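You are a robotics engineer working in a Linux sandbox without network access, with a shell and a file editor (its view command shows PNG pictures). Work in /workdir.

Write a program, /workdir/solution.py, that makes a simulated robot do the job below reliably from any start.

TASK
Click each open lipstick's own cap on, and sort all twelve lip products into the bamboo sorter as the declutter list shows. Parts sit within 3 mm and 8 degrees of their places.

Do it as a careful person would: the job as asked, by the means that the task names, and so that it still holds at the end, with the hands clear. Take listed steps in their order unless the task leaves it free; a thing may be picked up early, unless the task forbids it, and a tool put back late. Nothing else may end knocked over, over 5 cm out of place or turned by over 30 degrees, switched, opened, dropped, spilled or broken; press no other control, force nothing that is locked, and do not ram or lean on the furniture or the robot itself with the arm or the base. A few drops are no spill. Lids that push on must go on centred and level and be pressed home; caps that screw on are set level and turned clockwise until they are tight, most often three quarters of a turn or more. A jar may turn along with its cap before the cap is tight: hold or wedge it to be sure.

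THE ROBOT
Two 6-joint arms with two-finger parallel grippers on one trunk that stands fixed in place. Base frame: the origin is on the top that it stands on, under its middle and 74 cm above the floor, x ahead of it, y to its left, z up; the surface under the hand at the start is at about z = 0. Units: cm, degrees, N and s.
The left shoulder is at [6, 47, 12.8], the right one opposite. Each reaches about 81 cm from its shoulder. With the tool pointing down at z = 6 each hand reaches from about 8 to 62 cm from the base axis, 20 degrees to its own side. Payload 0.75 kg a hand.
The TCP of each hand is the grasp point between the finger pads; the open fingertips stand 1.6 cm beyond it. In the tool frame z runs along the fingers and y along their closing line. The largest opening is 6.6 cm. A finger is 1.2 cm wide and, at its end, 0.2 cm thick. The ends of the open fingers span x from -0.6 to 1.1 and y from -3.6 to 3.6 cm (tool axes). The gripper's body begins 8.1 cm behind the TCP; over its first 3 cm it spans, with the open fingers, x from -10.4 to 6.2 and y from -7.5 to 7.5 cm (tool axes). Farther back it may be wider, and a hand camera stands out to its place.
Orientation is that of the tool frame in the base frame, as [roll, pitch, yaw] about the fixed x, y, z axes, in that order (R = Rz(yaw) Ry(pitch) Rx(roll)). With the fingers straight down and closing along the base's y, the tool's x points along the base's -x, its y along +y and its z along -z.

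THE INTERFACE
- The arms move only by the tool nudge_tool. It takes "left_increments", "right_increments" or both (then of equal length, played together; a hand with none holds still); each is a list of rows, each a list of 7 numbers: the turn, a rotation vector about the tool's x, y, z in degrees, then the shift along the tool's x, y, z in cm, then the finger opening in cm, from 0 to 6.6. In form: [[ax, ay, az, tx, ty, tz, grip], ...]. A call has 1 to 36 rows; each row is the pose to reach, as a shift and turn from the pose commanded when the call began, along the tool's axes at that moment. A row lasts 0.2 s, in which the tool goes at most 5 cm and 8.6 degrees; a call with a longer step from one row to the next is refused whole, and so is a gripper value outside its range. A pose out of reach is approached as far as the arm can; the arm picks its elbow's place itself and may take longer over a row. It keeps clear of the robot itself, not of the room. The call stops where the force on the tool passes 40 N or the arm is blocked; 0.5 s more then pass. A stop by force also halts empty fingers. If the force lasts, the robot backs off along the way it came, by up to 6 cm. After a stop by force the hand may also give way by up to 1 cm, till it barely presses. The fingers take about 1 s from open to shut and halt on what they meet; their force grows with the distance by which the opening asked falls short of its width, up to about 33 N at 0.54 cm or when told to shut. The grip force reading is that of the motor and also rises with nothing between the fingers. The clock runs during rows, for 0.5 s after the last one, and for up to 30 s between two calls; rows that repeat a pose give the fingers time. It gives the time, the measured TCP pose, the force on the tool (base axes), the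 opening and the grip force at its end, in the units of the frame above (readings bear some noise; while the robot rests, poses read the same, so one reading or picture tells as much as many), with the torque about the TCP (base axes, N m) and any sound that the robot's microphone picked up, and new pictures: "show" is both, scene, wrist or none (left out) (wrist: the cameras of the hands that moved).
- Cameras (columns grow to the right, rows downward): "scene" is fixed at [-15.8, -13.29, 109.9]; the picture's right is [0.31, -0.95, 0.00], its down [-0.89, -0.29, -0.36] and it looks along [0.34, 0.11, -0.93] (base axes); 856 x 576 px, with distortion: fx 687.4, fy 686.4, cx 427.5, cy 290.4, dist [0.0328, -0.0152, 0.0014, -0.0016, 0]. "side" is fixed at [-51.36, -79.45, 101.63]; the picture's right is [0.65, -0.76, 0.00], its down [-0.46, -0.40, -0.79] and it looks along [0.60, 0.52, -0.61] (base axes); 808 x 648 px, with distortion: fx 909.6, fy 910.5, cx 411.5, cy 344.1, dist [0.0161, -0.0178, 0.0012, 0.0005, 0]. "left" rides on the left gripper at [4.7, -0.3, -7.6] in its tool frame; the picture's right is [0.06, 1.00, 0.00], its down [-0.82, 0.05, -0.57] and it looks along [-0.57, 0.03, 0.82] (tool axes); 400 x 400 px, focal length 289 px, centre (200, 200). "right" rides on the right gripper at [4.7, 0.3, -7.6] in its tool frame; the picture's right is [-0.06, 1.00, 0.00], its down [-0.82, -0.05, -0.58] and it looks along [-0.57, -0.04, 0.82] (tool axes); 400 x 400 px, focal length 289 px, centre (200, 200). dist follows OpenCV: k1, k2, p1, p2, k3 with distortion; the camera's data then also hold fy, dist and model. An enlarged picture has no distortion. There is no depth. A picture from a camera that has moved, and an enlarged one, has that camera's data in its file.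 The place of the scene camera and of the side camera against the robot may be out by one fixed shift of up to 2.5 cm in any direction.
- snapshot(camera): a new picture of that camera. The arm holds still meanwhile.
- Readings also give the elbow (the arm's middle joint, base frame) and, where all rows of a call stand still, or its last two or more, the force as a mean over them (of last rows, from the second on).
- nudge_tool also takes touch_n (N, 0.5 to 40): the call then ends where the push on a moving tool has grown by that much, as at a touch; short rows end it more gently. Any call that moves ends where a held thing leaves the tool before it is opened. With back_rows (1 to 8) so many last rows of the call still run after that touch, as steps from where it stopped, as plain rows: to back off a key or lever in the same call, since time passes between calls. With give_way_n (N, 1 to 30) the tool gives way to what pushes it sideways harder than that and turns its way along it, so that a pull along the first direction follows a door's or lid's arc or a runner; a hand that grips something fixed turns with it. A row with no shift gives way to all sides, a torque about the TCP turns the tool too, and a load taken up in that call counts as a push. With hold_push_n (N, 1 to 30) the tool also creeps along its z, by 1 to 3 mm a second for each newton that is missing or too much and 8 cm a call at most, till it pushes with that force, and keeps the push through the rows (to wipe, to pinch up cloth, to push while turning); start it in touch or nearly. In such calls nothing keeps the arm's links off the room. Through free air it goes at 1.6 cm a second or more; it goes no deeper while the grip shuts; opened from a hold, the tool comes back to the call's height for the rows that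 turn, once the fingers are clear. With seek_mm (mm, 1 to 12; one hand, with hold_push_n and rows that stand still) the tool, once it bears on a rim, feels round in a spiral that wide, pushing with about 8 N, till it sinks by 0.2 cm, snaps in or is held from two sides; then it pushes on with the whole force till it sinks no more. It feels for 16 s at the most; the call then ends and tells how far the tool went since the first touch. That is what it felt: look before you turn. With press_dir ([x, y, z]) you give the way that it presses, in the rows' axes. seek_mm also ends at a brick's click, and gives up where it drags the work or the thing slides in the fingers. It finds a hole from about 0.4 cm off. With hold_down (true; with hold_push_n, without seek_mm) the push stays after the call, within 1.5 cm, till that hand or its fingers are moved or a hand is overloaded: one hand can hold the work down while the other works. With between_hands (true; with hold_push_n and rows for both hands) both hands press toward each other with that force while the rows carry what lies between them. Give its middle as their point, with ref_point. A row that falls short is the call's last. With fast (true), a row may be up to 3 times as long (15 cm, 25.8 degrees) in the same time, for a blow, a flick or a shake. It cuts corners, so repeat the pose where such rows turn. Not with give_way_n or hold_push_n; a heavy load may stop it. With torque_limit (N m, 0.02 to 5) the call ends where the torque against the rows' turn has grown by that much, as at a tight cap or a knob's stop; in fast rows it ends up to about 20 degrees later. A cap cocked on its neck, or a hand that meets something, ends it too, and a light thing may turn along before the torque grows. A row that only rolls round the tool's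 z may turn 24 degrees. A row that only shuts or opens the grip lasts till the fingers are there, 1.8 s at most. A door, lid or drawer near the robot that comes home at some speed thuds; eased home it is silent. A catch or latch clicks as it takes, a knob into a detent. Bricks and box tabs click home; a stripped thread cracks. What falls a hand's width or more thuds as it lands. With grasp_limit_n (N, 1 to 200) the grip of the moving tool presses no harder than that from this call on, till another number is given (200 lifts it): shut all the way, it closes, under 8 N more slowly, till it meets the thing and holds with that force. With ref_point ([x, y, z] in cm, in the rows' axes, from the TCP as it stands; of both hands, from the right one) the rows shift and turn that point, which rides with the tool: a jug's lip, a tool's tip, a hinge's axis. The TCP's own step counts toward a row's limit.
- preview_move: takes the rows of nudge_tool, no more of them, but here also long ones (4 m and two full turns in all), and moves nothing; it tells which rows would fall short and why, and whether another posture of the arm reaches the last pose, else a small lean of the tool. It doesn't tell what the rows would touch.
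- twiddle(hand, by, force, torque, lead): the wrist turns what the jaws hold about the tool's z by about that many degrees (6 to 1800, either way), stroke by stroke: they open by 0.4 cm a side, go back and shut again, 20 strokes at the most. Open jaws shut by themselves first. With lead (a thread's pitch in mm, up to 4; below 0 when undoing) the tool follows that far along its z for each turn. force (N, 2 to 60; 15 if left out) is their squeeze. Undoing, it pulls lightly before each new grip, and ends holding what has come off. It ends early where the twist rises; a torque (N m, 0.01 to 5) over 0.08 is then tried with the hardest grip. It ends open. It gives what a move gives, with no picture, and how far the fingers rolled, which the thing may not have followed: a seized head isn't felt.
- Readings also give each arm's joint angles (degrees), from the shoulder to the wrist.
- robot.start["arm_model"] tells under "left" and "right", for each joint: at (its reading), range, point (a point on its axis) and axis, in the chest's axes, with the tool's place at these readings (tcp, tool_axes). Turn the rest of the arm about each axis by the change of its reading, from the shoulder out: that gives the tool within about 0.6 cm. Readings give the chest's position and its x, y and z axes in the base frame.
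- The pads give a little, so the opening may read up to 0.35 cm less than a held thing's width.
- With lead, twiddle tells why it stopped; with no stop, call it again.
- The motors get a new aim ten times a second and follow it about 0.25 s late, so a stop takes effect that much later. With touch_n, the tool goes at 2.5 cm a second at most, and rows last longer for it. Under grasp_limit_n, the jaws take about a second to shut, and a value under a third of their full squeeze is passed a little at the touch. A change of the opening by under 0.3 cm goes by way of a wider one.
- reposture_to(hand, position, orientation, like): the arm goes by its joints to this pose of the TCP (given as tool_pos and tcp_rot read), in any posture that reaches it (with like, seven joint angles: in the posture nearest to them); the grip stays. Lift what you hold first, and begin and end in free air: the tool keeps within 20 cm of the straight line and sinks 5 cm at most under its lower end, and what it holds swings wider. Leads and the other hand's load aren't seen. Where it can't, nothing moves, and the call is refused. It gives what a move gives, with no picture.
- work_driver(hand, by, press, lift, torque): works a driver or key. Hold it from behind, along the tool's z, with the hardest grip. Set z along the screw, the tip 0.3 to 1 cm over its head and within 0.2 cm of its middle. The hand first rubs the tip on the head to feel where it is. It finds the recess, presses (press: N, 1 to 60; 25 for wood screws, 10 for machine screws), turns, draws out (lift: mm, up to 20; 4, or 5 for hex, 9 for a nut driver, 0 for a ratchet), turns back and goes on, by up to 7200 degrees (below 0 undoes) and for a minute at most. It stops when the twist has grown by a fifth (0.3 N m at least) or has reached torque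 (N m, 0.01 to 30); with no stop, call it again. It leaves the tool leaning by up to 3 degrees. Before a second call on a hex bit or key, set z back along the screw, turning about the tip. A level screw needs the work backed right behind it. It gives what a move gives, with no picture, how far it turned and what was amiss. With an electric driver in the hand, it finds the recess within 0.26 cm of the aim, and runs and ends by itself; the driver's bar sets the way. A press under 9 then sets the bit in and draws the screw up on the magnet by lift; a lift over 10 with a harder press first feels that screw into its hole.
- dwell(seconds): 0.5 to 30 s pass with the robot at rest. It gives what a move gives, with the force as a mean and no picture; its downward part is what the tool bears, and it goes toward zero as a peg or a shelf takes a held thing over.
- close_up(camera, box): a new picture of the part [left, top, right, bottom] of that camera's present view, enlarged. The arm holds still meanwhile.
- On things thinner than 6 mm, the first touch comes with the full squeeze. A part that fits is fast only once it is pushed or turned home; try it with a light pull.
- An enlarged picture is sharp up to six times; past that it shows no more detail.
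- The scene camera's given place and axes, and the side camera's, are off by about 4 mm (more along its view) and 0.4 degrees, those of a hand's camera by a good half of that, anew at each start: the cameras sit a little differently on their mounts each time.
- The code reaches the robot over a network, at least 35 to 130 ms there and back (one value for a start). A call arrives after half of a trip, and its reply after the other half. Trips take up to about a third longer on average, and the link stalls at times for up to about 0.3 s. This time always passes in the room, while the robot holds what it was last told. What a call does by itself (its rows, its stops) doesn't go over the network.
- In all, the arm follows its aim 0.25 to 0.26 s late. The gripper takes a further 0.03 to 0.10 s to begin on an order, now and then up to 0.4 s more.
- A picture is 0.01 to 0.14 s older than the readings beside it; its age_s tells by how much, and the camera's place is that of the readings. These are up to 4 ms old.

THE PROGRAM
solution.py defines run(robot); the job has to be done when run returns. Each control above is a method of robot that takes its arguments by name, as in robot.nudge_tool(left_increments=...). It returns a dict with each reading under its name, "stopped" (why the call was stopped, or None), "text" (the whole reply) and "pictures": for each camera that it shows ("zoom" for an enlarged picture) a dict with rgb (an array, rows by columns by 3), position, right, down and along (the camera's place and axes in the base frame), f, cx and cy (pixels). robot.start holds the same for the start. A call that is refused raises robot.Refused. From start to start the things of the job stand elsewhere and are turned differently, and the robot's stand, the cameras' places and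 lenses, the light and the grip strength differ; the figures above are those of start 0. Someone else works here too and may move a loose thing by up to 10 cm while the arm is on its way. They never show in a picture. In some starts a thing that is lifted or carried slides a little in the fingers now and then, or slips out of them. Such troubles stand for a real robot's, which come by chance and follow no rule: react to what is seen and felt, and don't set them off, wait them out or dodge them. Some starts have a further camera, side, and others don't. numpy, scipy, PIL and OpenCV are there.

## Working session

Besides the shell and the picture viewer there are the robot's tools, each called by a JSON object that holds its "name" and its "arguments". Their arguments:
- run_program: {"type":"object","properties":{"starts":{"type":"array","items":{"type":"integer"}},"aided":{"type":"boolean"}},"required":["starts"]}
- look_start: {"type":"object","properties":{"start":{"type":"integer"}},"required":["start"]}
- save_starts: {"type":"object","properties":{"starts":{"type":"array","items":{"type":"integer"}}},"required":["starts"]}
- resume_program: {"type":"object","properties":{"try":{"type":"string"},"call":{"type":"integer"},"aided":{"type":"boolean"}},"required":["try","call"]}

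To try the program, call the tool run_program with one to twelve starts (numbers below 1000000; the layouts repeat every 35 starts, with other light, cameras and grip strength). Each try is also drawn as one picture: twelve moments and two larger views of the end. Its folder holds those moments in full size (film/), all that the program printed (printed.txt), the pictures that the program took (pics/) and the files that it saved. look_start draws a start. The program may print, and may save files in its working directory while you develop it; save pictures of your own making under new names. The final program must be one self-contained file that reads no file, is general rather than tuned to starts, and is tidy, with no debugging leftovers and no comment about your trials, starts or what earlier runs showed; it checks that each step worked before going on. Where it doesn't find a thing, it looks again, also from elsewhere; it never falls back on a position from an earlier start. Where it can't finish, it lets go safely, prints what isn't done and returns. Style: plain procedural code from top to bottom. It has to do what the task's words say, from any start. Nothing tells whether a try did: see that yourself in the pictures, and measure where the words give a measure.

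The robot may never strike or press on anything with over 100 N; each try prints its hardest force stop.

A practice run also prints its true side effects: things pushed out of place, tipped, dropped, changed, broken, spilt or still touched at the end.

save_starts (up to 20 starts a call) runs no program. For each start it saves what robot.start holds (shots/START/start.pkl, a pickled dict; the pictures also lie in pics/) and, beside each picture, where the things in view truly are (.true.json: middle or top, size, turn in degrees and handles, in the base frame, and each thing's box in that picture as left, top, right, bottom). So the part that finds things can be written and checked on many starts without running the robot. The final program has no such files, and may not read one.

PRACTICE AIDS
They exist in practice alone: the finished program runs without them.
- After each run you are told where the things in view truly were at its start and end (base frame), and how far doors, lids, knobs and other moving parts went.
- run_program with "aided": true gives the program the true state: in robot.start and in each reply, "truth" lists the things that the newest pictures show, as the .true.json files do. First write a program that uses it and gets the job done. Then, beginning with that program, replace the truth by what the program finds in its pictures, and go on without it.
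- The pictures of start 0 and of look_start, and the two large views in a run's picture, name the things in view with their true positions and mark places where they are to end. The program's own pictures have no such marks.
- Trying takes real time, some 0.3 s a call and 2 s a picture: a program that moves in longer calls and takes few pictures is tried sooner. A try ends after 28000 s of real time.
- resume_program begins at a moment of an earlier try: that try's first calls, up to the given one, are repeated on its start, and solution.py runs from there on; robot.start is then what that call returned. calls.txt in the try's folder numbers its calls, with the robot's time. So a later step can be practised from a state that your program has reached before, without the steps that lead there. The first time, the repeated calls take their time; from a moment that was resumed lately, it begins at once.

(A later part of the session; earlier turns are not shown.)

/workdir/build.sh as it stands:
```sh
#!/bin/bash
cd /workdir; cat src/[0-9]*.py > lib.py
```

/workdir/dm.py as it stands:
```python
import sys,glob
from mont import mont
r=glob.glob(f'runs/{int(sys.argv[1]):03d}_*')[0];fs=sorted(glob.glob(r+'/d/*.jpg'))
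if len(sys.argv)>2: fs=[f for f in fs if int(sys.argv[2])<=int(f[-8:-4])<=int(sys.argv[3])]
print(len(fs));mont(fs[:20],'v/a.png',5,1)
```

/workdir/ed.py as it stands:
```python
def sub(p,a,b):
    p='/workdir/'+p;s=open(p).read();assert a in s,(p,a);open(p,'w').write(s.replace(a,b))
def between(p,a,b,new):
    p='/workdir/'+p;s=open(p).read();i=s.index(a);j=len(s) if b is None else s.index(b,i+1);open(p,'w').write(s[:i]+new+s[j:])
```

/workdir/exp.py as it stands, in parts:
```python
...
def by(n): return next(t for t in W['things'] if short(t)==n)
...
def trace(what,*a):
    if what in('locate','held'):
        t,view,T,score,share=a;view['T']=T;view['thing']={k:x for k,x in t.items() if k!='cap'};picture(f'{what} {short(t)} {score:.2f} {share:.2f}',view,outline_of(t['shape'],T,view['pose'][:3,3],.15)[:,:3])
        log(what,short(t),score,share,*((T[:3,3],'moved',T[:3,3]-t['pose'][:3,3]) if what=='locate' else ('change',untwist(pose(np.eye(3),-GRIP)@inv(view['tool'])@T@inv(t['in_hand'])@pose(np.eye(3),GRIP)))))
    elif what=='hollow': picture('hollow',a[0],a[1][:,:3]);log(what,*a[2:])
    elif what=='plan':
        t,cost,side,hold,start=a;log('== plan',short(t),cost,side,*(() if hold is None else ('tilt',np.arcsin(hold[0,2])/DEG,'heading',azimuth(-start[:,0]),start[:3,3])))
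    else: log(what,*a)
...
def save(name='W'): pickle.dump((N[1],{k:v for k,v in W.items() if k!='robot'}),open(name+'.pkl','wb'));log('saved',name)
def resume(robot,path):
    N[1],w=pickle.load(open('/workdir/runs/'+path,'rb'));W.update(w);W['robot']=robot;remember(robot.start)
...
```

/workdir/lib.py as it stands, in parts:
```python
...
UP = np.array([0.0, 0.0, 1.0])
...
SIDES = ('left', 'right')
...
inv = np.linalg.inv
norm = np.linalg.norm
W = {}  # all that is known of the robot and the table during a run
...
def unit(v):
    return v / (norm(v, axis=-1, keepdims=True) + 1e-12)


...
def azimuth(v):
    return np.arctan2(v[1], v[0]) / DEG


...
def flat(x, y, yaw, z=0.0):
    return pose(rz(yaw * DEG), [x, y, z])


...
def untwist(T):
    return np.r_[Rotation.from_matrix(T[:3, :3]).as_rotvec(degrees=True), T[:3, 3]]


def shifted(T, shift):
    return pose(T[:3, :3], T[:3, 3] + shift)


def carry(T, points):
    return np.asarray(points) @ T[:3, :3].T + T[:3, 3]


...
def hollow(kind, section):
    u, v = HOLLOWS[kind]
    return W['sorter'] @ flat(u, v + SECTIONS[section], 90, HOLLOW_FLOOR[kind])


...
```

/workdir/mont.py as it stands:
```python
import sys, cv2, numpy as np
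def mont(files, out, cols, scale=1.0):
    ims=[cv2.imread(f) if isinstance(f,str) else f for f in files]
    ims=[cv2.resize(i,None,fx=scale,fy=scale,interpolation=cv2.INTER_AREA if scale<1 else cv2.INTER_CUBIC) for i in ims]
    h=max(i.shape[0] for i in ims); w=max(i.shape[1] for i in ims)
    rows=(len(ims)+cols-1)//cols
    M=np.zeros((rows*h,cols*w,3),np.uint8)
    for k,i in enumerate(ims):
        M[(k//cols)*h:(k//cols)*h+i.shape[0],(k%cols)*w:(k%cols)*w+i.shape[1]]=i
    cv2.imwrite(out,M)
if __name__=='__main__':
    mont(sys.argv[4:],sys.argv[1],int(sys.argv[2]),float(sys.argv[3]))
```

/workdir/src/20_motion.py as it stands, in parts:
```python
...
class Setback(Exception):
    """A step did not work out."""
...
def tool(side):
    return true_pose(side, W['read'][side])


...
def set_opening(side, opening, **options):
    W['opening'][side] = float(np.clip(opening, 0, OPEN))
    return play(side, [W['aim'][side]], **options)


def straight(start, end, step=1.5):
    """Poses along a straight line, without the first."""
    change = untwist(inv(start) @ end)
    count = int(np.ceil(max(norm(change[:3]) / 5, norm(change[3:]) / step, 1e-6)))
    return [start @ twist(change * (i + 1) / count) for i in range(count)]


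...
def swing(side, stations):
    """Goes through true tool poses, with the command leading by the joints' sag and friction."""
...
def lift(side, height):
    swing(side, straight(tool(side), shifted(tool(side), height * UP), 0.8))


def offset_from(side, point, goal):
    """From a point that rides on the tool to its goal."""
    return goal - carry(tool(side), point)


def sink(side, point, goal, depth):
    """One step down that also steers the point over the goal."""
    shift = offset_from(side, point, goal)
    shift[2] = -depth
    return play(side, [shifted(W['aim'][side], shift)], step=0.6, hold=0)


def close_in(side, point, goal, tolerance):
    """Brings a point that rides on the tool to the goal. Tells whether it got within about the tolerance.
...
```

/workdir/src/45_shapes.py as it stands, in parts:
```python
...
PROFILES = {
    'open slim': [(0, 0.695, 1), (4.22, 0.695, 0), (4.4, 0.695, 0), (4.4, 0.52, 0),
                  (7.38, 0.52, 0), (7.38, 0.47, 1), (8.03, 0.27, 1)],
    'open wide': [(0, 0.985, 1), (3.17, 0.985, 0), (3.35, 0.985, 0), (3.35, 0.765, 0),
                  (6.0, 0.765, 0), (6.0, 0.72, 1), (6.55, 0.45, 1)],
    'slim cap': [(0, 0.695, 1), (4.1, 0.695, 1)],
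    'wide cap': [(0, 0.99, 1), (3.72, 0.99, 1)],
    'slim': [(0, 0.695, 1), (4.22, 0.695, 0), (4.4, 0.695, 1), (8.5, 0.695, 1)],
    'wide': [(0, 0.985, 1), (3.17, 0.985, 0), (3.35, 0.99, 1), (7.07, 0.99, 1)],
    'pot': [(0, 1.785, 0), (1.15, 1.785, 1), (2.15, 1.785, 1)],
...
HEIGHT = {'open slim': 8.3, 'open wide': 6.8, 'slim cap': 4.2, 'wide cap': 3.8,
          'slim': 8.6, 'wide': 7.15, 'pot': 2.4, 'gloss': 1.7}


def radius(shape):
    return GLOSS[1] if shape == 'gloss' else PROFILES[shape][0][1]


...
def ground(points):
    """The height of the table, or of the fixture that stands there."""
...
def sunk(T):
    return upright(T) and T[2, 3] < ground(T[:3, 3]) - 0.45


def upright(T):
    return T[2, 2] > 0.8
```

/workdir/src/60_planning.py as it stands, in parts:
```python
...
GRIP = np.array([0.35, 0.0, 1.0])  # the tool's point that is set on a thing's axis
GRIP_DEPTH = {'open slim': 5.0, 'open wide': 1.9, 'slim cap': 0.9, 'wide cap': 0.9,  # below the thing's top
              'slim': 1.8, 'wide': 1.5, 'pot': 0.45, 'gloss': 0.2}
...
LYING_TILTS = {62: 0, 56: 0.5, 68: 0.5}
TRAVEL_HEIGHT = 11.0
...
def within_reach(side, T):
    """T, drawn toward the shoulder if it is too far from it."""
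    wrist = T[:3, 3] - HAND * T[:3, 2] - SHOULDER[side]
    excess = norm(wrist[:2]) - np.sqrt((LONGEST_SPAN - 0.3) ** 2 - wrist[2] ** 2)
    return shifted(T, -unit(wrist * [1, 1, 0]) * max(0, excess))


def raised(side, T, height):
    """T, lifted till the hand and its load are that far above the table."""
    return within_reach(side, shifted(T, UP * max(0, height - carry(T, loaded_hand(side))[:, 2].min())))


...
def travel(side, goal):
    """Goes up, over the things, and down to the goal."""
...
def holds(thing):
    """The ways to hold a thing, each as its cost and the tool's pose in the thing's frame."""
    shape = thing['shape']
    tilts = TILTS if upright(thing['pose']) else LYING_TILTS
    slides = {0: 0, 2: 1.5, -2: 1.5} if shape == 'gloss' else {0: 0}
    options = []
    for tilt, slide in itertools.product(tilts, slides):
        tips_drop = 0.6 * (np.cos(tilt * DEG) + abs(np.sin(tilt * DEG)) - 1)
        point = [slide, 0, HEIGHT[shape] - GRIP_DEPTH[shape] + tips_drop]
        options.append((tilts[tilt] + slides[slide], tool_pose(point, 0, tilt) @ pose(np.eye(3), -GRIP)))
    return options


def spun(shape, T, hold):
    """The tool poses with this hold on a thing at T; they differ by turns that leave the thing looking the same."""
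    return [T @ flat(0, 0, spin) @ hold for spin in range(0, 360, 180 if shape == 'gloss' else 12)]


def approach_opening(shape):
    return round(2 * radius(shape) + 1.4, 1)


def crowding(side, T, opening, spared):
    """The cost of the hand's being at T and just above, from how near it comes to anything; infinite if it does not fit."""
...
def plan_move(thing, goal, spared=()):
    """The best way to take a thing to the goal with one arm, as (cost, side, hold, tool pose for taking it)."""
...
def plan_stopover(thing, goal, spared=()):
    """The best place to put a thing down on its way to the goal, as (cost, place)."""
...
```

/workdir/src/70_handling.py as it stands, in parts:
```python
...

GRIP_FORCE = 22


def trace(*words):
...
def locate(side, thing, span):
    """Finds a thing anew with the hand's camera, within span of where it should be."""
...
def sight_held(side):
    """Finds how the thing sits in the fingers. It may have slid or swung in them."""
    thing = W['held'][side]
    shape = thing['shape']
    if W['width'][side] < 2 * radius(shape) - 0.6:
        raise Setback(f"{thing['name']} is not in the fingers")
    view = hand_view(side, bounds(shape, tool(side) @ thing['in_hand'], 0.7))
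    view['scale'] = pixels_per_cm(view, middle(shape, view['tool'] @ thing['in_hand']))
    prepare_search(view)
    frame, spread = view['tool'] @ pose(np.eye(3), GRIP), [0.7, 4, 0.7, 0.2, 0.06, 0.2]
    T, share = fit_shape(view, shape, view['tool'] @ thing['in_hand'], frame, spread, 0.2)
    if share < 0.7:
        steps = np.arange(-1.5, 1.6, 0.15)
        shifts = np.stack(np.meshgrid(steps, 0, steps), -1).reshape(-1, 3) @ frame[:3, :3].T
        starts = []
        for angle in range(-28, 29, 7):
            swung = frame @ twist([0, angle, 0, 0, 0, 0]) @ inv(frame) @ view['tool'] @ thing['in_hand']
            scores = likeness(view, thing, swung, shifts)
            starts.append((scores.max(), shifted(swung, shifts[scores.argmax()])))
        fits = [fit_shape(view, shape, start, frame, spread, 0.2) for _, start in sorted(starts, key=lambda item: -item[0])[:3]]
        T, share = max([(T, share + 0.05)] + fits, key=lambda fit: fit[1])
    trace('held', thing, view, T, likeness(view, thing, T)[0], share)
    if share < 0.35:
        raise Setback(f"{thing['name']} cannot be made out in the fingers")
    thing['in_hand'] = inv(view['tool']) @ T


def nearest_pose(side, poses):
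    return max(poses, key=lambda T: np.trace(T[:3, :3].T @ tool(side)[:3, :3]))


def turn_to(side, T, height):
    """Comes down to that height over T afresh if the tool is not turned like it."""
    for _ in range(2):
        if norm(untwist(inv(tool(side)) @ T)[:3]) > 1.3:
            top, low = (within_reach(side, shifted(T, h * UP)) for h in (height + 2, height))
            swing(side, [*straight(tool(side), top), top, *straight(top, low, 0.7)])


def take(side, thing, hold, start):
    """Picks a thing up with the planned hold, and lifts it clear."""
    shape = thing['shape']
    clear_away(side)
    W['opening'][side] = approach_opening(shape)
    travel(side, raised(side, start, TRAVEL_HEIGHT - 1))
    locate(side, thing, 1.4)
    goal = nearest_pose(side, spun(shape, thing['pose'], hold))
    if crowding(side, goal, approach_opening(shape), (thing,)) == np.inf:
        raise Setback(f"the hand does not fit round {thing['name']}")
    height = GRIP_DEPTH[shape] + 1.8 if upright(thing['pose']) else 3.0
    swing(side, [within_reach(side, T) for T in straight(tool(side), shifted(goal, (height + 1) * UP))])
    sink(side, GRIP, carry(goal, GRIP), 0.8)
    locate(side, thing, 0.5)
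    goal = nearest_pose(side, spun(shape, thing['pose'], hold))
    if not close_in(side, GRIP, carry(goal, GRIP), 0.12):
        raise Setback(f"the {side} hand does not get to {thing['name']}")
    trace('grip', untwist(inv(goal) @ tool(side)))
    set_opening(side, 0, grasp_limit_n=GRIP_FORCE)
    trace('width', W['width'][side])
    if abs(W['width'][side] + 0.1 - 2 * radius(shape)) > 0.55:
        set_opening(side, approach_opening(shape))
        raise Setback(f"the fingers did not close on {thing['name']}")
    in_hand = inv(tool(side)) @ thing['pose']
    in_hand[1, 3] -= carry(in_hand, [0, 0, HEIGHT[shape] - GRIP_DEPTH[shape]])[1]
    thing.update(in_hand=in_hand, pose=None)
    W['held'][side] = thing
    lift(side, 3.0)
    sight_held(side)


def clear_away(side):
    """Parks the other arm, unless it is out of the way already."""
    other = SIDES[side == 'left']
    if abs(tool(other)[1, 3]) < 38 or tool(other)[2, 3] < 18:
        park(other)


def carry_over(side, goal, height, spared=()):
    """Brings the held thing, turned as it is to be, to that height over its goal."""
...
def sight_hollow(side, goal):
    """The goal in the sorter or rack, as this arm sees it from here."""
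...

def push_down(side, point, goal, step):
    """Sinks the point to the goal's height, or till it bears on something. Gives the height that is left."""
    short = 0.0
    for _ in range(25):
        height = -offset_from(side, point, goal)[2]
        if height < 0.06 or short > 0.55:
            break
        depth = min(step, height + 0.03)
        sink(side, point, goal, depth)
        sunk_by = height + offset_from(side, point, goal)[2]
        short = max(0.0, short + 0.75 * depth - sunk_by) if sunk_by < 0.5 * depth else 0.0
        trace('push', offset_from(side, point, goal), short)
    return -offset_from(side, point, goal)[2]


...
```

View /workdir/v/a.png

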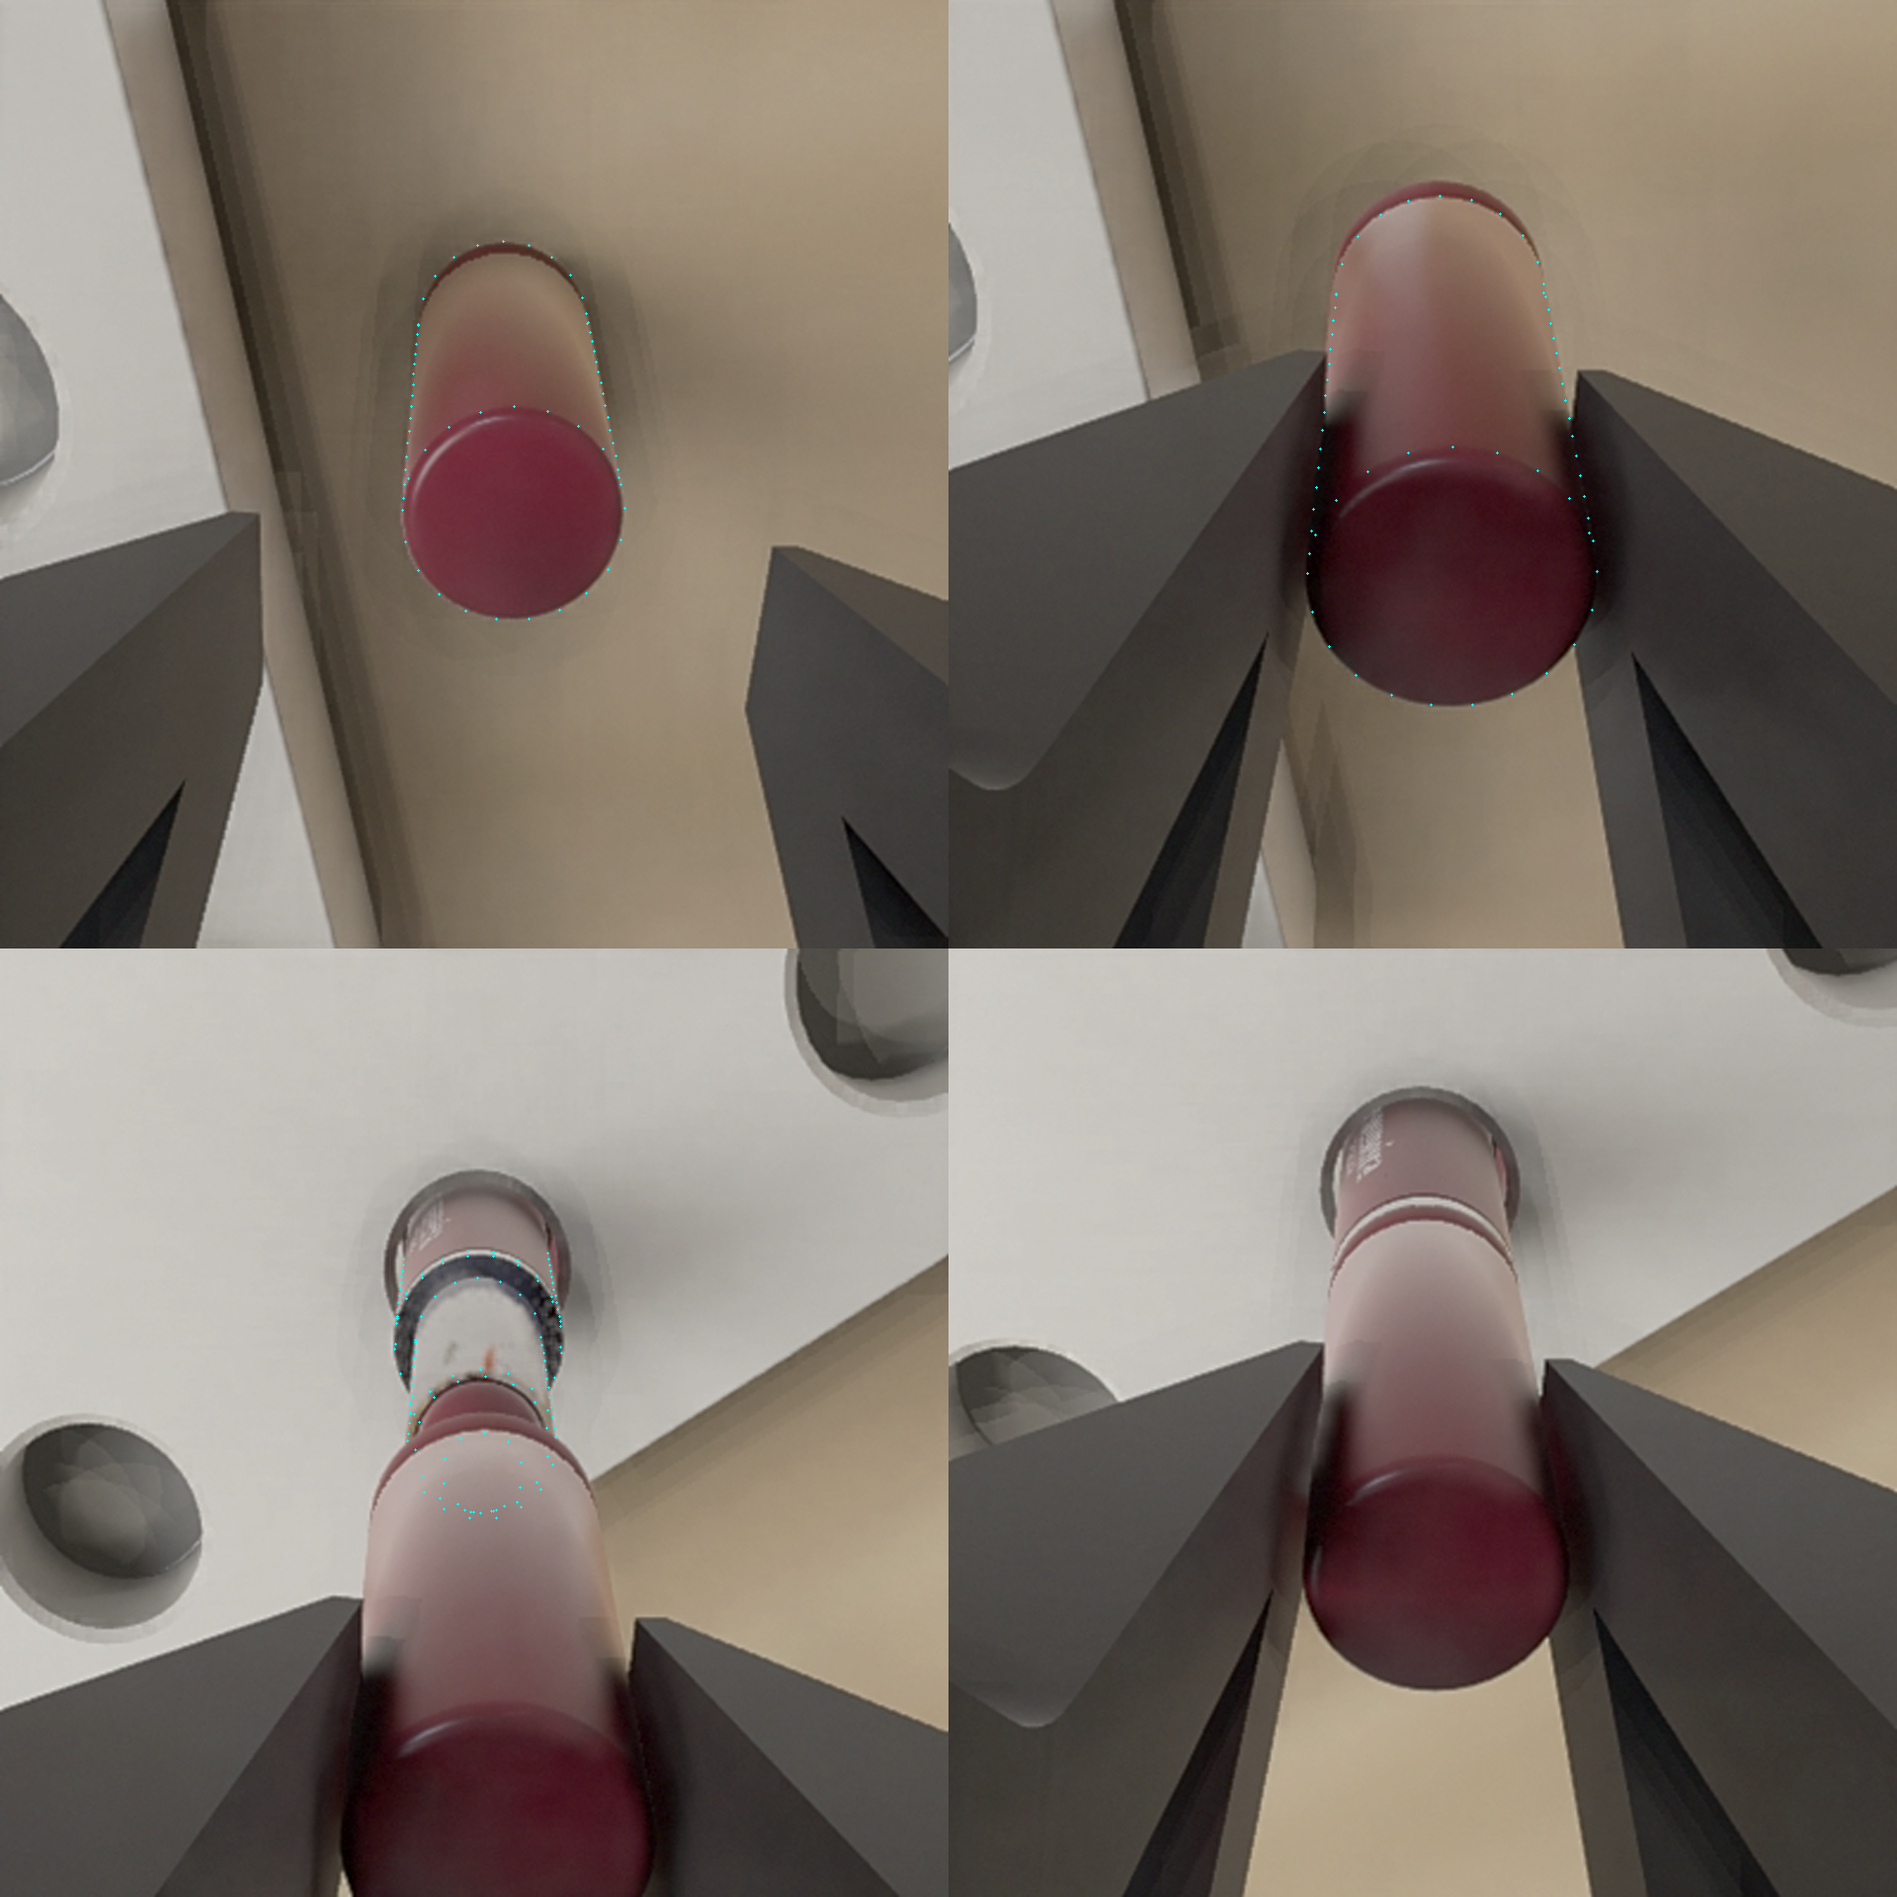

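```bash
cd /workdir; python3 - <<'E'
from ed import *
sub('src/45_shapes.py',"""    'slim cap': [(0, 0.695, 1), (4.1, 0.695, 1)],
    'wide cap': [(0, 0.99, 1), (3.72, 0.99, 1)],
    'slim': [(0, 0.695, 1), (4.22, 0.695, 0), (4.4, 0.695, 1), (8.5, 0.695, 1)],
    'wide': [(0, 0.985, 1), (3.17, 0.985, 0), (3.35, 0.99, 1), (7.07, 0.99, 1)],""","""    'slim cap': [(0, 0.695, 1), (0.24, 0.695, 1), (4.13, 0.695, 1)],
    'wide cap': [(0, 0.99, 1), (0.24, 0.99, 1), (3.72, 0.99, 1)],
    'slim': [(0, 0.695, 1), (4.25, 0.695, 0), (4.55, 0.695, 1), (4.8, 0.695, 1), (8.7, 0.695, 1)],
    'wide': [(0, 0.985, 1), (3.2, 0.985, 0), (3.5, 0.99, 1), (3.75, 0.99, 1), (7.25, 0.99, 1)],""")
sub('src/45_shapes.py',"'slim': 8.6, 'wide': 7.15,","'slim': 8.8, 'wide': 7.35,")
sub('src/45_shapes.py',"def radius(shape):","CAP_SEAT = {'open slim': 4.58, 'open wide': 3.55}\n\n\ndef radius(shape):")
sub('src/45_shapes.py',"'gloss': 1.7}\n\n\nCAP_SEAT","'gloss': 1.7}\nCAP_SEAT")
sub('src/60_planning.py',"""        point = [slide, 0, HEIGHT[shape] - GRIP_DEPTH[shape] + tips_drop]
""","""        point = [slide, 0, HEIGHT[shape] - GRIP_DEPTH[shape] + tips_drop]
        if tilts is LYING_TILTS:
            point[0] = min(0, radius(shape) - 1.0)
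""")
sub('src/20_motion.py','''    """One step down that also steers the point over the goal."""
    shift = offset_from(side, point, goal)
    shift[2] = -depth
''','''    """One step down, which also leans back toward the goal if the point has drifted."""
    aside = offset_from(side, point, goal) * [1, 1, 0]
    shift = unit(aside) * np.clip(0.7 * (norm(aside) - 0.08), 0, 0.15) - depth * UP
''')
between('src/70_handling.py','def turn_to','def clear_away','''def take(side, thing, hold, start):
    """Picks a thing up with the planned hold, and lifts it clear."""
    shape, opening = thing['shape'], approach_opening(thing['shape'])
    clear_away(side)
    W['opening'][side] = opening
    travel(side, raised(side, start, TRAVEL_HEIGHT - 0.5))
    above = GRIP_DEPTH[shape] + 1.5 if upright(thing['pose']) else 2.6
    locate(side, thing, 1.4)
    goal = nearest_pose(side, spun(shape, thing['pose'], hold))
    if crowding(side, goal, opening, (thing,)) == np.inf:
        raise Setback(f"the hand does not fit round {thing['name']} as planned")
    swing(side, [within_reach(side, T) for T in straight(tool(side), shifted(goal, (above + 0.5) * UP))])
    locate(side, thing, 0.5)
    target = carry(nearest_pose(side, spun(shape, thing['pose'], hold)), GRIP)
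    if not close_in(side, GRIP, target + above * UP, 0.12):
        raise Setback(f"the {side} hand does not get to {thing['name']}")
    for _ in range(2):
        if offset_from(side, GRIP, target)[2] < -0.15:
            sink(side, GRIP, target, -offset_from(side, GRIP, target)[2])
    trace('grip', offset_from(side, GRIP, target), untwist(inv(goal) @ tool(side))[:3])
    set_opening(side, 0, grasp_limit_n=GRIP_FORCE)
    trace('width', W['width'][side])
    if not -0.45 < W['width'][side] - gripped_width(shape) < 0.3:
        set_opening(side, opening)
        raise Setback(f"the fingers did not close on {thing['name']}")
    in_hand = inv(tool(side)) @ thing['pose']
    in_hand[1, 3] -= carry(in_hand, (HEIGHT[shape] - GRIP_DEPTH[shape]) * UP)[1]
    thing.update(in_hand=in_hand, pose=None, refuted=[])
    W['held'][side] = thing
    lift(side, 3.0)
    sight_held(side)


def gripped_width(shape):
    return 2 * (PROFILES[shape][3][1] if shape == 'open wide' else radius(shape))


''')
sub('src/70_handling.py',"if W['width'][side] < 2 * radius(shape) - 0.6:","if W['width'][side] < gripped_width(shape) - 0.6:")
between('src/70_handling.py','def push_down',None,'''def line_up(side, goal, tolerance):
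    """Brings the foot of the held thing to the goal, and makes sure that it has not slid meanwhile."""
    thing = W['held'][side]
    for _ in range(4):
        foot = thing['in_hand'][:3, 3]
        arrived = close_in(side, foot, goal, tolerance)
        sight_held(side)
        if arrived and norm((tool(side)[:3, :3] @ (thing['in_hand'][:3, 3] - foot)) * [1, 1, 0.25]) < tolerance:
            trace('lined up', offset_from(side, thing['in_hand'][:3, 3], goal))
            return
    raise Setback(f"{thing['name']} cannot be lined up")


def push_down(side, goal, beyond, firmness):
    """Sinks the held thing to a little beyond the goal, till it clicks, or till the command leads it by firmness.

    Gives the height that is left, and whether a click was heard.
    """
    foot, lead, clicked = W['held'][side]['in_hand'][:3, 3], 0.0, False
    height = -offset_from(side, foot, goal)[2]
    while height + beyond > 0.07 and lead < firmness and not clicked:
        depth = min(0.5, max(height + 0.03, 0.25))
        clicked = 'click' in str(sink(side, foot, goal, depth).get('heard')).lower()
        before, height = height, -offset_from(side, foot, goal)[2]
        lead = max(0.0, lead + 0.85 * depth - (before - height))
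        trace('push', offset_from(side, foot, goal), lead)
    return height, clicked


def let_go(side, T):
    """Opens the fingers, notes the thing at T, and draws the hand up off it."""
    thing, W['held'][side] = W['held'][side], None
    thing['pose'] = T
    set_opening(side, approach_opening(thing['shape']) - 0.3)
    lift(side, GRIP_DEPTH[thing['shape']] + 2.2)


def set_down(side, goal):
    """Puts the held thing on the table or into a hollow, and checks that it stays there."""
    thing, depth = W['held'][side], ground(goal[:3, 3]) - goal[2, 3]
    carry_over(side, goal, depth + 2.2)
    for _ in range(3):
        aim = sight_hollow(side, goal) if sunk(goal) else goal
        line_up(side, aim[:3, 3] + (depth + 0.6) * UP, 0.08 if sunk(goal) else 0.3)
        height, _ = push_down(side, aim[:3, 3], 0.0, 0.4)
        if height < max(0.45 * depth, 0.3):
            let_go(side, aim if sunk(goal) else level(tool(side) @ thing['in_hand']))
            return locate(side, thing, 0.5)
        lift(side, 2.0)
        sight_held(side)
    raise Setback(f"{thing['name']} does not go into its place")


def level(T):
    return flat(T[0, 3], T[1, 3], azimuth(T[:, 0]), ground(T[:3, 3]))


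def cap_seat(lipstick):
    """Where the cap is when it is on."""
    return lipstick['pose'] @ flat(0, 0, 0, CAP_SEAT[lipstick['shape']])


def click_on(side, lipstick):
    """Puts the held cap over its lipstick and presses it home."""
    cap, length = lipstick['cap'], HEIGHT[lipstick['shape']] - CAP_SEAT[lipstick['shape']]
    carry_over(side, cap_seat(lipstick), length + 2.2, (lipstick,))
    for _ in range(3):
        locate(side, lipstick, 1.2)
        line_up(side, carry(cap_seat(lipstick), (length + 0.6) * UP), 0.07)
        locate(side, lipstick, 0.3)
        if norm(offset_from(side, cap['in_hand'][:3, 3], cap_seat(lipstick)[:3, 3])[:2]) > 0.16:
            continue
        height, clicked = push_down(side, cap_seat(lipstick)[:3, 3], 0.5, 0.7)
        if clicked:
            push_down(side, cap_seat(lipstick)[:3, 3], 0.1, 0.1)
            lipstick['pose'] = shifted(lipstick['pose'], -offset_from(side, cap['in_hand'][:3, 3], cap_seat(lipstick)[:3, 3]) * [0.5, 0.5, 0])
            let_go(side, None)
            lipstick['shape'] = lipstick['kind']
            W['things'] = [thing for thing in W['things'] if thing is not cap]
            return locate(side, lipstick, 0.5)
        lift(side, length + 2.0 - height)
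        sight_held(side)
    raise Setback(f"{cap['name']} does not click on")


def move(thing, goal):
    plan = plan_move(thing, goal)
    trace('plan', thing, *plan)
    take(plan[1], thing, *plan[2:])
    set_down(plan[1], goal)


def fetch(thing, goal, spared=()):
    """Gets the thing into a hand that can bring it to the goal; if need be it is first stood up or passed across."""
    for side in SIDES:
        if W['held'][side] is thing:
            return side
    for stopovers in range(3):
        plan = plan_move(thing, goal, spared) if upright(thing['pose']) else (np.inf,)
        cost, spot = plan_stopover(thing, goal, spared) if plan[0] > STOPOVER_COST + 1 and stopovers < 2 else (np.inf, None)
        if cost == np.inf and not upright(thing['pose']):
            cost, spot = plan_stopover(thing, None)
        if cost + STOPOVER_COST >= plan[0]:
            break
        move(thing, spot)
    if plan[0] == np.inf:
        raise Setback(f"no hand has room to move {thing['name']}")
    trace('plan', thing, *plan)
    take(plan[1], thing, *plan[2:])
    return plan[1]


def cap_lipstick(lipstick):
    click_on(fetch(lipstick['cap'], cap_seat(lipstick), (lipstick,)), lipstick)


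def sort_product(product):
    goal = hollow(product['kind'], product['section'])
    set_down(fetch(product, goal), goal)
''')
sub('src/70_handling.py',"GRIP_FORCE = 22\n","GRIP_FORCE = 22\nSTOPOVER_COST = 4.5\n")
sub('src/20_motion.py',"""    swing(side, straight(tool(side), shifted(tool(side), height * UP), 0.8))""","""    swing(side, [within_reach(side, T) for T in straight(tool(side), shifted(tool(side), height * UP), 0.8)])""")
E
./build.sh
cat > solution.py <<'E'
import sys; sys.path.insert(0,'/workdir')
from exp import *
def run(robot):
    resume(robot,'013_start0/W.pkl')
    for n in ('toffee','sand','grape','magenta','tangerine','wine'):
        cap_lipstick(by(n));save(n)
E
grep -n "end" runs/016_start0/log.txt | head -2
```

```text
(no output)
```

{"name": "resume_program", "arguments": {"try": "013_start0", "call": 44}}

```text
start 0: the program crashed; ended at 178 s after 38 calls; force stops 0; side effects: wide toffee cap is still touched; picture: runs/017_start0/film.png
truly, at the start (base frame, cm): slim wine lipstick middle [35.6, 28.4, 4.8], turned -90.0 degrees; slim sand lipstick middle [35.6, 37.6, 4.8], turned -90.0 degrees; slim tangerine lipstick middle [30.4, 33.0, 4.8], turned -90.0 degrees; toffee lipstick middle [17.7, 10.8, 3.4], turned 48.0 degrees; magenta lipstick middle [13.7, 2.3, 3.4], turned -98.0 degrees; grape lipstick middle [52.8, 23.8, 3.4], turned -66.0 degrees; lemon balm pot middle [47.5, -47.5, 1.2], turned -102.0 degrees; blueberry balm pot middle [36.7, -41.9, 1.6], turned -96.0 degrees; lime balm pot middle [18.4, -27.7, 1.2], turned 84.0 degrees; square aqua gloss middle [32.2, -28.2, 1.3], turned 148.0 degrees; square ruby gloss middle [43.3, -34.8, 0.9], turned -92.0 degrees; square amber gloss middle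 [16.5, -18.1, 0.9], turned -110.0 degrees; slim wine lipstick cap middle [31.2, 41.8, 2.1], turned -115.0 degrees; slim sand lipstick cap middle [20.9, 25.2, 2.1], turned -24.0 degrees; slim tangerine lipstick cap middle [41.6, 9.5, 2.1], turned -146.0 degrees; toffee lipstick cap middle [14.8, 19.7, 1.9], turned -140.0 degrees
truly, at the end (base frame, cm): slim wine lipstick middle [35.6, 28.4, 4.8], turned -90.0 degrees; slim sand lipstick middle [35.6, 37.6, 4.8], turned -90.0 degrees; slim tangerine lipstick middle [30.4, 33.0, 4.8], turned -90.0 degrees; toffee lipstick middle [18.0, 9.7, 7.2], turned 47.0 degrees; magenta lipstick middle [13.7, 2.3, 3.4], turned -98.0 degrees; grape lipstick middle [52.8, 23.8, 3.4], turned -66.0 degrees; lemon balm pot middle [47.5, -47.5, 1.2], turned -102.0 degrees; blueberry balm pot middle [36.7, -41.9, 1.6], turned -96.0 degrees; lime balm pot middle [18.4, -27.7, 1.2], turned 84.0 degrees; square aqua gloss middle [32.2, -28.2, 1.3], turned 148.0 degrees; square ruby gloss middle [43.3, -34.8, 0.9], turned -92.0 degrees; square amber gloss middle [16.5, -18.1, 0.9], turned -110.0 degrees; slim wine lipstick cap middle [31.2, 41.8, 2.1], turned -115.0 degrees; slim sand lipstick cap middle [20.9, 25.2, 2.1], turned -24.0 degrees; slim tangerine lipstick cap middle [41.6, 9.5, 2.1], turned -146.0 degrees; toffee lipstick cap middle [18.0, 9.8, 9.3], turned -146.0 degrees
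Traceback (most recent call last):
  File "solution.py", line 6, in run
    cap_lipstick(by(n));save(n)
    ~~~~~~~~~~~~^^^^^^^
  File "/workdir/lib.py", line 1570, in cap_lipstick
    click_on(fetch(lipstick['cap'], cap_seat(lipstick), (lipstick,)), lipstick)
    ~~~~~~~~^^^^^^^^^^^^^^^^^^^^^^^^^^^^^^^^^^^^^^^^^^^^^^^^^^^^^^^^^^^^^^^^^^^
  File "/workdir/lib.py", line 1526, in click_on
    locate(side, lipstick, 0.3)
    ~~~~~~^^^^^^^^^^^^^^^^^^^^^
  File "/workdir/lib.py", line 1330, in locate
    raise Setback(f"{thing['name']} is not where it was")
lib.Setback: the KEEP wide lipstick is not where it was
```

```bash
cd /workdir; cat runs/017_start0/log.txt | cut -c1-200 | head -70; python3 dm.py 17
```

```text
[44|5] == plan toffeeC 0.00 left tilt 0.00 heading -72.00 [14.86 19.35  3.9 ]
[46|14] locate toffeeC 0.87 0.82 [14.75 19.76  0.  ] moved [-0.01  0.09  0.  ]
[48|17] locate toffeeC 0.86 0.75 [14.7  19.76 -0.  ] moved [-0.05 -0.01 -0.  ]
[51|23] grip [-0.05 -0.11 -0.08] [-0.21  0.26  0.6 ]
[52|26] width 1.89
[54|30] held toffeeC 0.74 0.93 change [-0.45 -0.44  0.04  0.01  0.    0.05]
[56|38] held toffeeC 0.62 0.83 change [-0.03 -0.26 -0.   -0.01 -0.    0.01]
[56|38] askew [ 0.06 -0.2   0.  ]
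[57|40] locate toffee 0.68 0.67 [17.58 10.8   0.  ] moved [-0.08 -0.01  0.  ]
[59|45] held toffeeC 0.67 0.92 change [ 0.04  0.12 -0.   -0.    0.    0.  ]
[59|45] lined up [ 0.06 -0.    0.15]
[60|46] locate toffee 0.55 0.72 [17.58 10.8   0.  ] moved [-0.01 -0.    0.  ]
[61|48] push [ 0.04  0.   -3.22] 0.00
[62|49] push [ 0.05 -0.08 -2.73] 0.00
[63|51] push [ 0.05 -0.03 -2.19] 0.00
[64|52] push [ 0.02 -0.01 -1.77] 0.01
[65|53] push [ 0.05 -0.09 -1.21] 0.00
[66|55] push [ 0.02 -0.06 -0.72] 0.00
[67|57] push [ 0.03 -0.05 -0.33] 0.04
[68|58] !! nudge_tool None snap
[68|58] push [-0.03  0.03 -0.06] 0.08
[69|60] push [-0.05  0.11  0.03] 0.20
[70|62] push [-0.09  0.26  0.05] 0.38
[71|63] push [-0.12  0.26  0.26] 0.39
[72|66] push [-0.06  0.17  0.49] 0.37
[74|72] held toffeeC 0.61 0.89 change [ 0.13  0.75  0.01  0.08 -0.01 -0.49]
[75|73] locate toffee 0.45 0.40 [17.97  9.75  0.  ] moved [ 0.39 -1.05  0.  ]
[79|86] held toffeeC 0.61 0.91 change [-0.19 -0.91 -0.   -0.04  0.01  0.03]
[81|91] held toffeeC 0.61 0.88 change [ 0.05  0.03  0.   -0.    0.    0.  ]
[81|91] lined up [0.05 0.05 0.01]
[82|92] locate toffee 0.19 0.21 [18.05  9.85  0.  ] moved [0.08 0.1  0.  ]
12
```

```bash
cd /workdir; python3 - <<'E'
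from ed import *
sub('src/70_handling.py',"""        clicked = 'click' in str(sink(side, foot, goal, depth).get('heard')).lower()
""","""        heard = str(sink(side, foot, goal, depth).get('heard'))
        clicked = 'snap' in heard or 'click' in heard
""")
sub('src/45_shapes.py',"'open wide': 3.55}","'open wide': 3.6}")
sub('src/45_shapes.py',"(3.2, 0.985, 0), (3.5, 0.99, 1), (3.75, 0.99, 1), (7.25, 0.99, 1)]","(3.25, 0.985, 0), (3.55, 0.99, 1), (3.82, 0.99, 1), (7.3, 0.99, 1)]")
sub('src/45_shapes.py',"'wide': 7.35,","'wide': 7.4,")
E
./build.sh
```

```text
(no output)
```

{"name": "resume_program", "arguments": {"try": "013_start0", "call": 44}}

```text
start 0: the program crashed; ended at 280 s after 105 calls; force stops 0; side effects: wide magenta cap is still touched; picture: runs/018_start0/film.png
truly, at the start (base frame, cm): slim wine lipstick middle [35.6, 28.4, 4.8], turned -90.0 degrees; slim sand lipstick middle [35.6, 37.6, 4.8], turned -90.0 degrees; slim tangerine lipstick middle [30.4, 33.0, 4.8], turned -90.0 degrees; toffee lipstick middle [17.7, 10.8, 3.4], turned 48.0 degrees; magenta lipstick middle [13.7, 2.3, 3.4], turned -98.0 degrees; grape lipstick middle [52.8, 23.8, 3.4], turned -66.0 degrees; lemon balm pot middle [47.5, -47.5, 1.2], turned -102.0 degrees; blueberry balm pot middle [36.7, -41.9, 1.6], turned -96.0 degrees; lime balm pot middle [18.4, -27.7, 1.2], turned 84.0 degrees; square aqua gloss middle [32.2, -28.2, 1.3], turned 148.0 degrees; square ruby gloss middle [43.3, -34.8, 0.9], turned -92.0 degrees; square amber gloss middle [16.5, -18.1, 0.9], turned -110.0 degrees; slim wine lipstick cap middle [31.2, 41.8, 2.1], turned -115.0 degrees; slim sand lipstick cap middle [20.9, 25.2, 2.1], turned -24.0 degrees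; slim tangerine lipstick cap middle [41.6, 9.5, 2.1], turned -146.0 degrees; toffee lipstick cap middle [14.8, 19.7, 1.9], turned -140.0 degrees
truly, at the end (base frame, cm): slim wine lipstick middle [35.6, 28.4, 4.8], turned -90.0 degrees; slim sand lipstick middle [35.6, 37.6, 4.8], turned -90.0 degrees; slim tangerine lipstick middle [30.4, 33.0, 4.8], turned -90.0 degrees; toffee lipstick middle [17.7, 10.7, 3.4], turned 47.0 degrees; magenta lipstick middle [13.7, 2.3, 3.4], turned -98.0 degrees; grape lipstick middle [52.8, 23.9, 3.4], turned -67.0 degrees; lemon balm pot middle [47.5, -47.5, 1.2], turned -102.0 degrees; blueberry balm pot middle [36.7, -41.9, 1.6], turned -96.0 degrees; lime balm pot middle [18.4, -27.7, 1.2], turned 84.0 degrees; square aqua gloss middle [32.2, -28.2, 1.3], turned 148.0 degrees; square ruby gloss middle [43.3, -34.8, 0.9], turned -92.0 degrees; square amber gloss middle [16.5, -18.1, 0.9], turned -110.0 degrees; slim wine lipstick cap middle [31.2, 41.8, 2.1], turned -115.0 degrees; slim sand lipstick cap middle [35.6, 37.6, 7.4], turned -37.0 degrees; slim tangerine lipstick cap middle [41.6, 9.5, 2.1], turned -146.0 degrees; toffee lipstick cap middle [17.7, 10.7, 5.4], turned -140.0 degrees
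Traceback (most recent call last):
  File "solution.py", line 6, in run
    cap_lipstick(by(n));save(n)
    ~~~~~~~~~~~~^^^^^^^
  File "/workdir/lib.py", line 1571, in cap_lipstick
    click_on(fetch(lipstick['cap'], cap_seat(lipstick), (lipstick,)), lipstick)
    ~~~~~~~~^^^^^^^^^^^^^^^^^^^^^^^^^^^^^^^^^^^^^^^^^^^^^^^^^^^^^^^^^^^^^^^^^^^
  File "/workdir/lib.py", line 1525, in click_on
    locate(side, lipstick, 1.2)
    ~~~~~~^^^^^^^^^^^^^^^^^^^^^
  File "/workdir/lib.py", line 1330, in locate
    raise Setback(f"{thing['name']} is not where it was")
lib.Setback: the MAYBE wide lipstick is not where it was
```

```bash
cd /workdir; grep -v "push" runs/018_start0/log.txt | cut -c1-200 | tail -n +12| head -120; python3 dm.py 18 68 130
```

```text
[61|51] locate toffee 0.55 0.59 [17.59 10.78  0.  ] moved [-0.01  0.02  0.  ]
[69|65] !! nudge_tool None snap
[73|74] locate toffee 0.83 0.71 [17.65 10.72  0.  ] moved [ 0.01 -0.04 -0.  ]
[73|74] saved toffee
[73|74] == plan sandC 0.10 left tilt 0.00 heading -12.00 [21.21 25.1   4.3 ]
[75|82] locate sandC 0.58 0.78 [20.85 25.26 -0.  ] moved [-0.01  0.09  0.  ]
[77|85] locate sandC 0.54 0.82 [20.82 25.27  0.  ] moved [-0.04  0.    0.  ]
[80|90] grip [ 0.03 -0.03 -0.13] [-0.18  0.23  0.1 ]
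[81|93] width 1.34
[83|97] held sandC 0.46 0.80 change [ 0.95  0.47 -0.14 -0.04  0.05  0.06]
[85|108] held sandC 0.40 0.71 change [-0.01 -0.45  0.01  0.02  0.   -0.03]
[85|108] askew [ 0.07 -0.13  0.  ]
[86|109] locate sand 0.69 0.76 [35.68 37.66  0.7 ] moved [0.03 0.01 0.  ]
[90|122] held sandC 0.41 0.75 change [-0.09 -0.55  0.01  0.03 -0.   -0.  ]
[90|122] lined up [-0.08  0.03 -0.04]
[91|123] locate sand 0.67 0.74 [35.64 37.64  0.7 ] moved [-0.03 -0.02  0.  ]
[100|142] !! nudge_tool None snap
[104|152] locate sand 0.60 0.74 [35.65 37.69  0.7 ] moved [-0.08  0.08 -0.  ]
[104|152] saved sand
[104|153] == plan grapeC 4.60 left tilt 30.00 heading -144.00 [17.32 27.49  4.16]
[106|161] locate grapeC 0.37 0.56 [17.16 27.56 -0.  ] moved [ 0.    0.18 -0.  ]
[108|164] locate grapeC 0.78 0.59 [17.11 27.55 -0.  ] moved [-0.05 -0.01 -0.  ]
[110|168] grip [ 0.08 -0.   -0.02] [ 0.03 -0.37  0.08]
[111|171] width 1.94
[113|175] held grapeC 0.79 0.88 change [ 0.31  2.17 -0.19 -0.04  0.01  0.14]
[116|195] held grapeC 0.82 0.71 change [-0.35 -1.88  0.26 -0.19  0.01  0.35]
[116|195] askew [ 1.78 -0.44 -0.  ]
[118|201] held grapeC 0.83 0.76 change [ 0.01  0.1  -0.01 -0.    0.    0.  ]
[118|201] askew [-0.47 -0.52  0.  ]
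[119|202] locate grape 0.81 0.63 [52.74 23.57  0.  ] moved [-0.18 -0.3   0.  ]
[124|219] held grapeC 0.81 0.74 change [-0.09  0.06  0.06  0.01  0.   -0.01]
[124|219] lined up [-0.04  0.06  0.03]
[125|221] locate grape 0.70 0.58 [52.76 23.62  0.  ] moved [0.02 0.05 0.  ]
[134|240] !! nudge_tool None snap
[137|246] locate grape 0.85 0.60 [52.72 23.77  0.  ] moved [-0.03  0.2  -0.  ]
[137|246] saved grape
[137|247] == plan magentaC 1.25 left tilt -12.00 heading 12.00 [21.51 41.19  3.92]
[139|259] locate magentaC 0.97 0.88 [20.94 41.23 -0.  ] moved [-0.03  0.15 -0.  ]
[141|262] locate magentaC 0.95 0.88 [20.92 41.24 -0.  ] moved [-0.02  0.02 -0.  ]
[143|267] grip [ 0.08  0.12 -0.04] [ 0.12  0.23 -0.03]
[144|269] width 1.90
[146|273] held magentaC 0.96 0.83 change [ 0.23  1.12  0.04 -0.04  0.02  0.15]
[148|289] held magentaC 0.89 0.88 change [-0.48 -0.96  0.05  0.05 -0.02 -0.07]
[148|289] askew [ 0.49 -0.01 -0.  ]
[149|290] locate magenta 0.04 0.42 [13.51  2.52  0.  ] moved [-0.18  0.21  0.  ]
17
```

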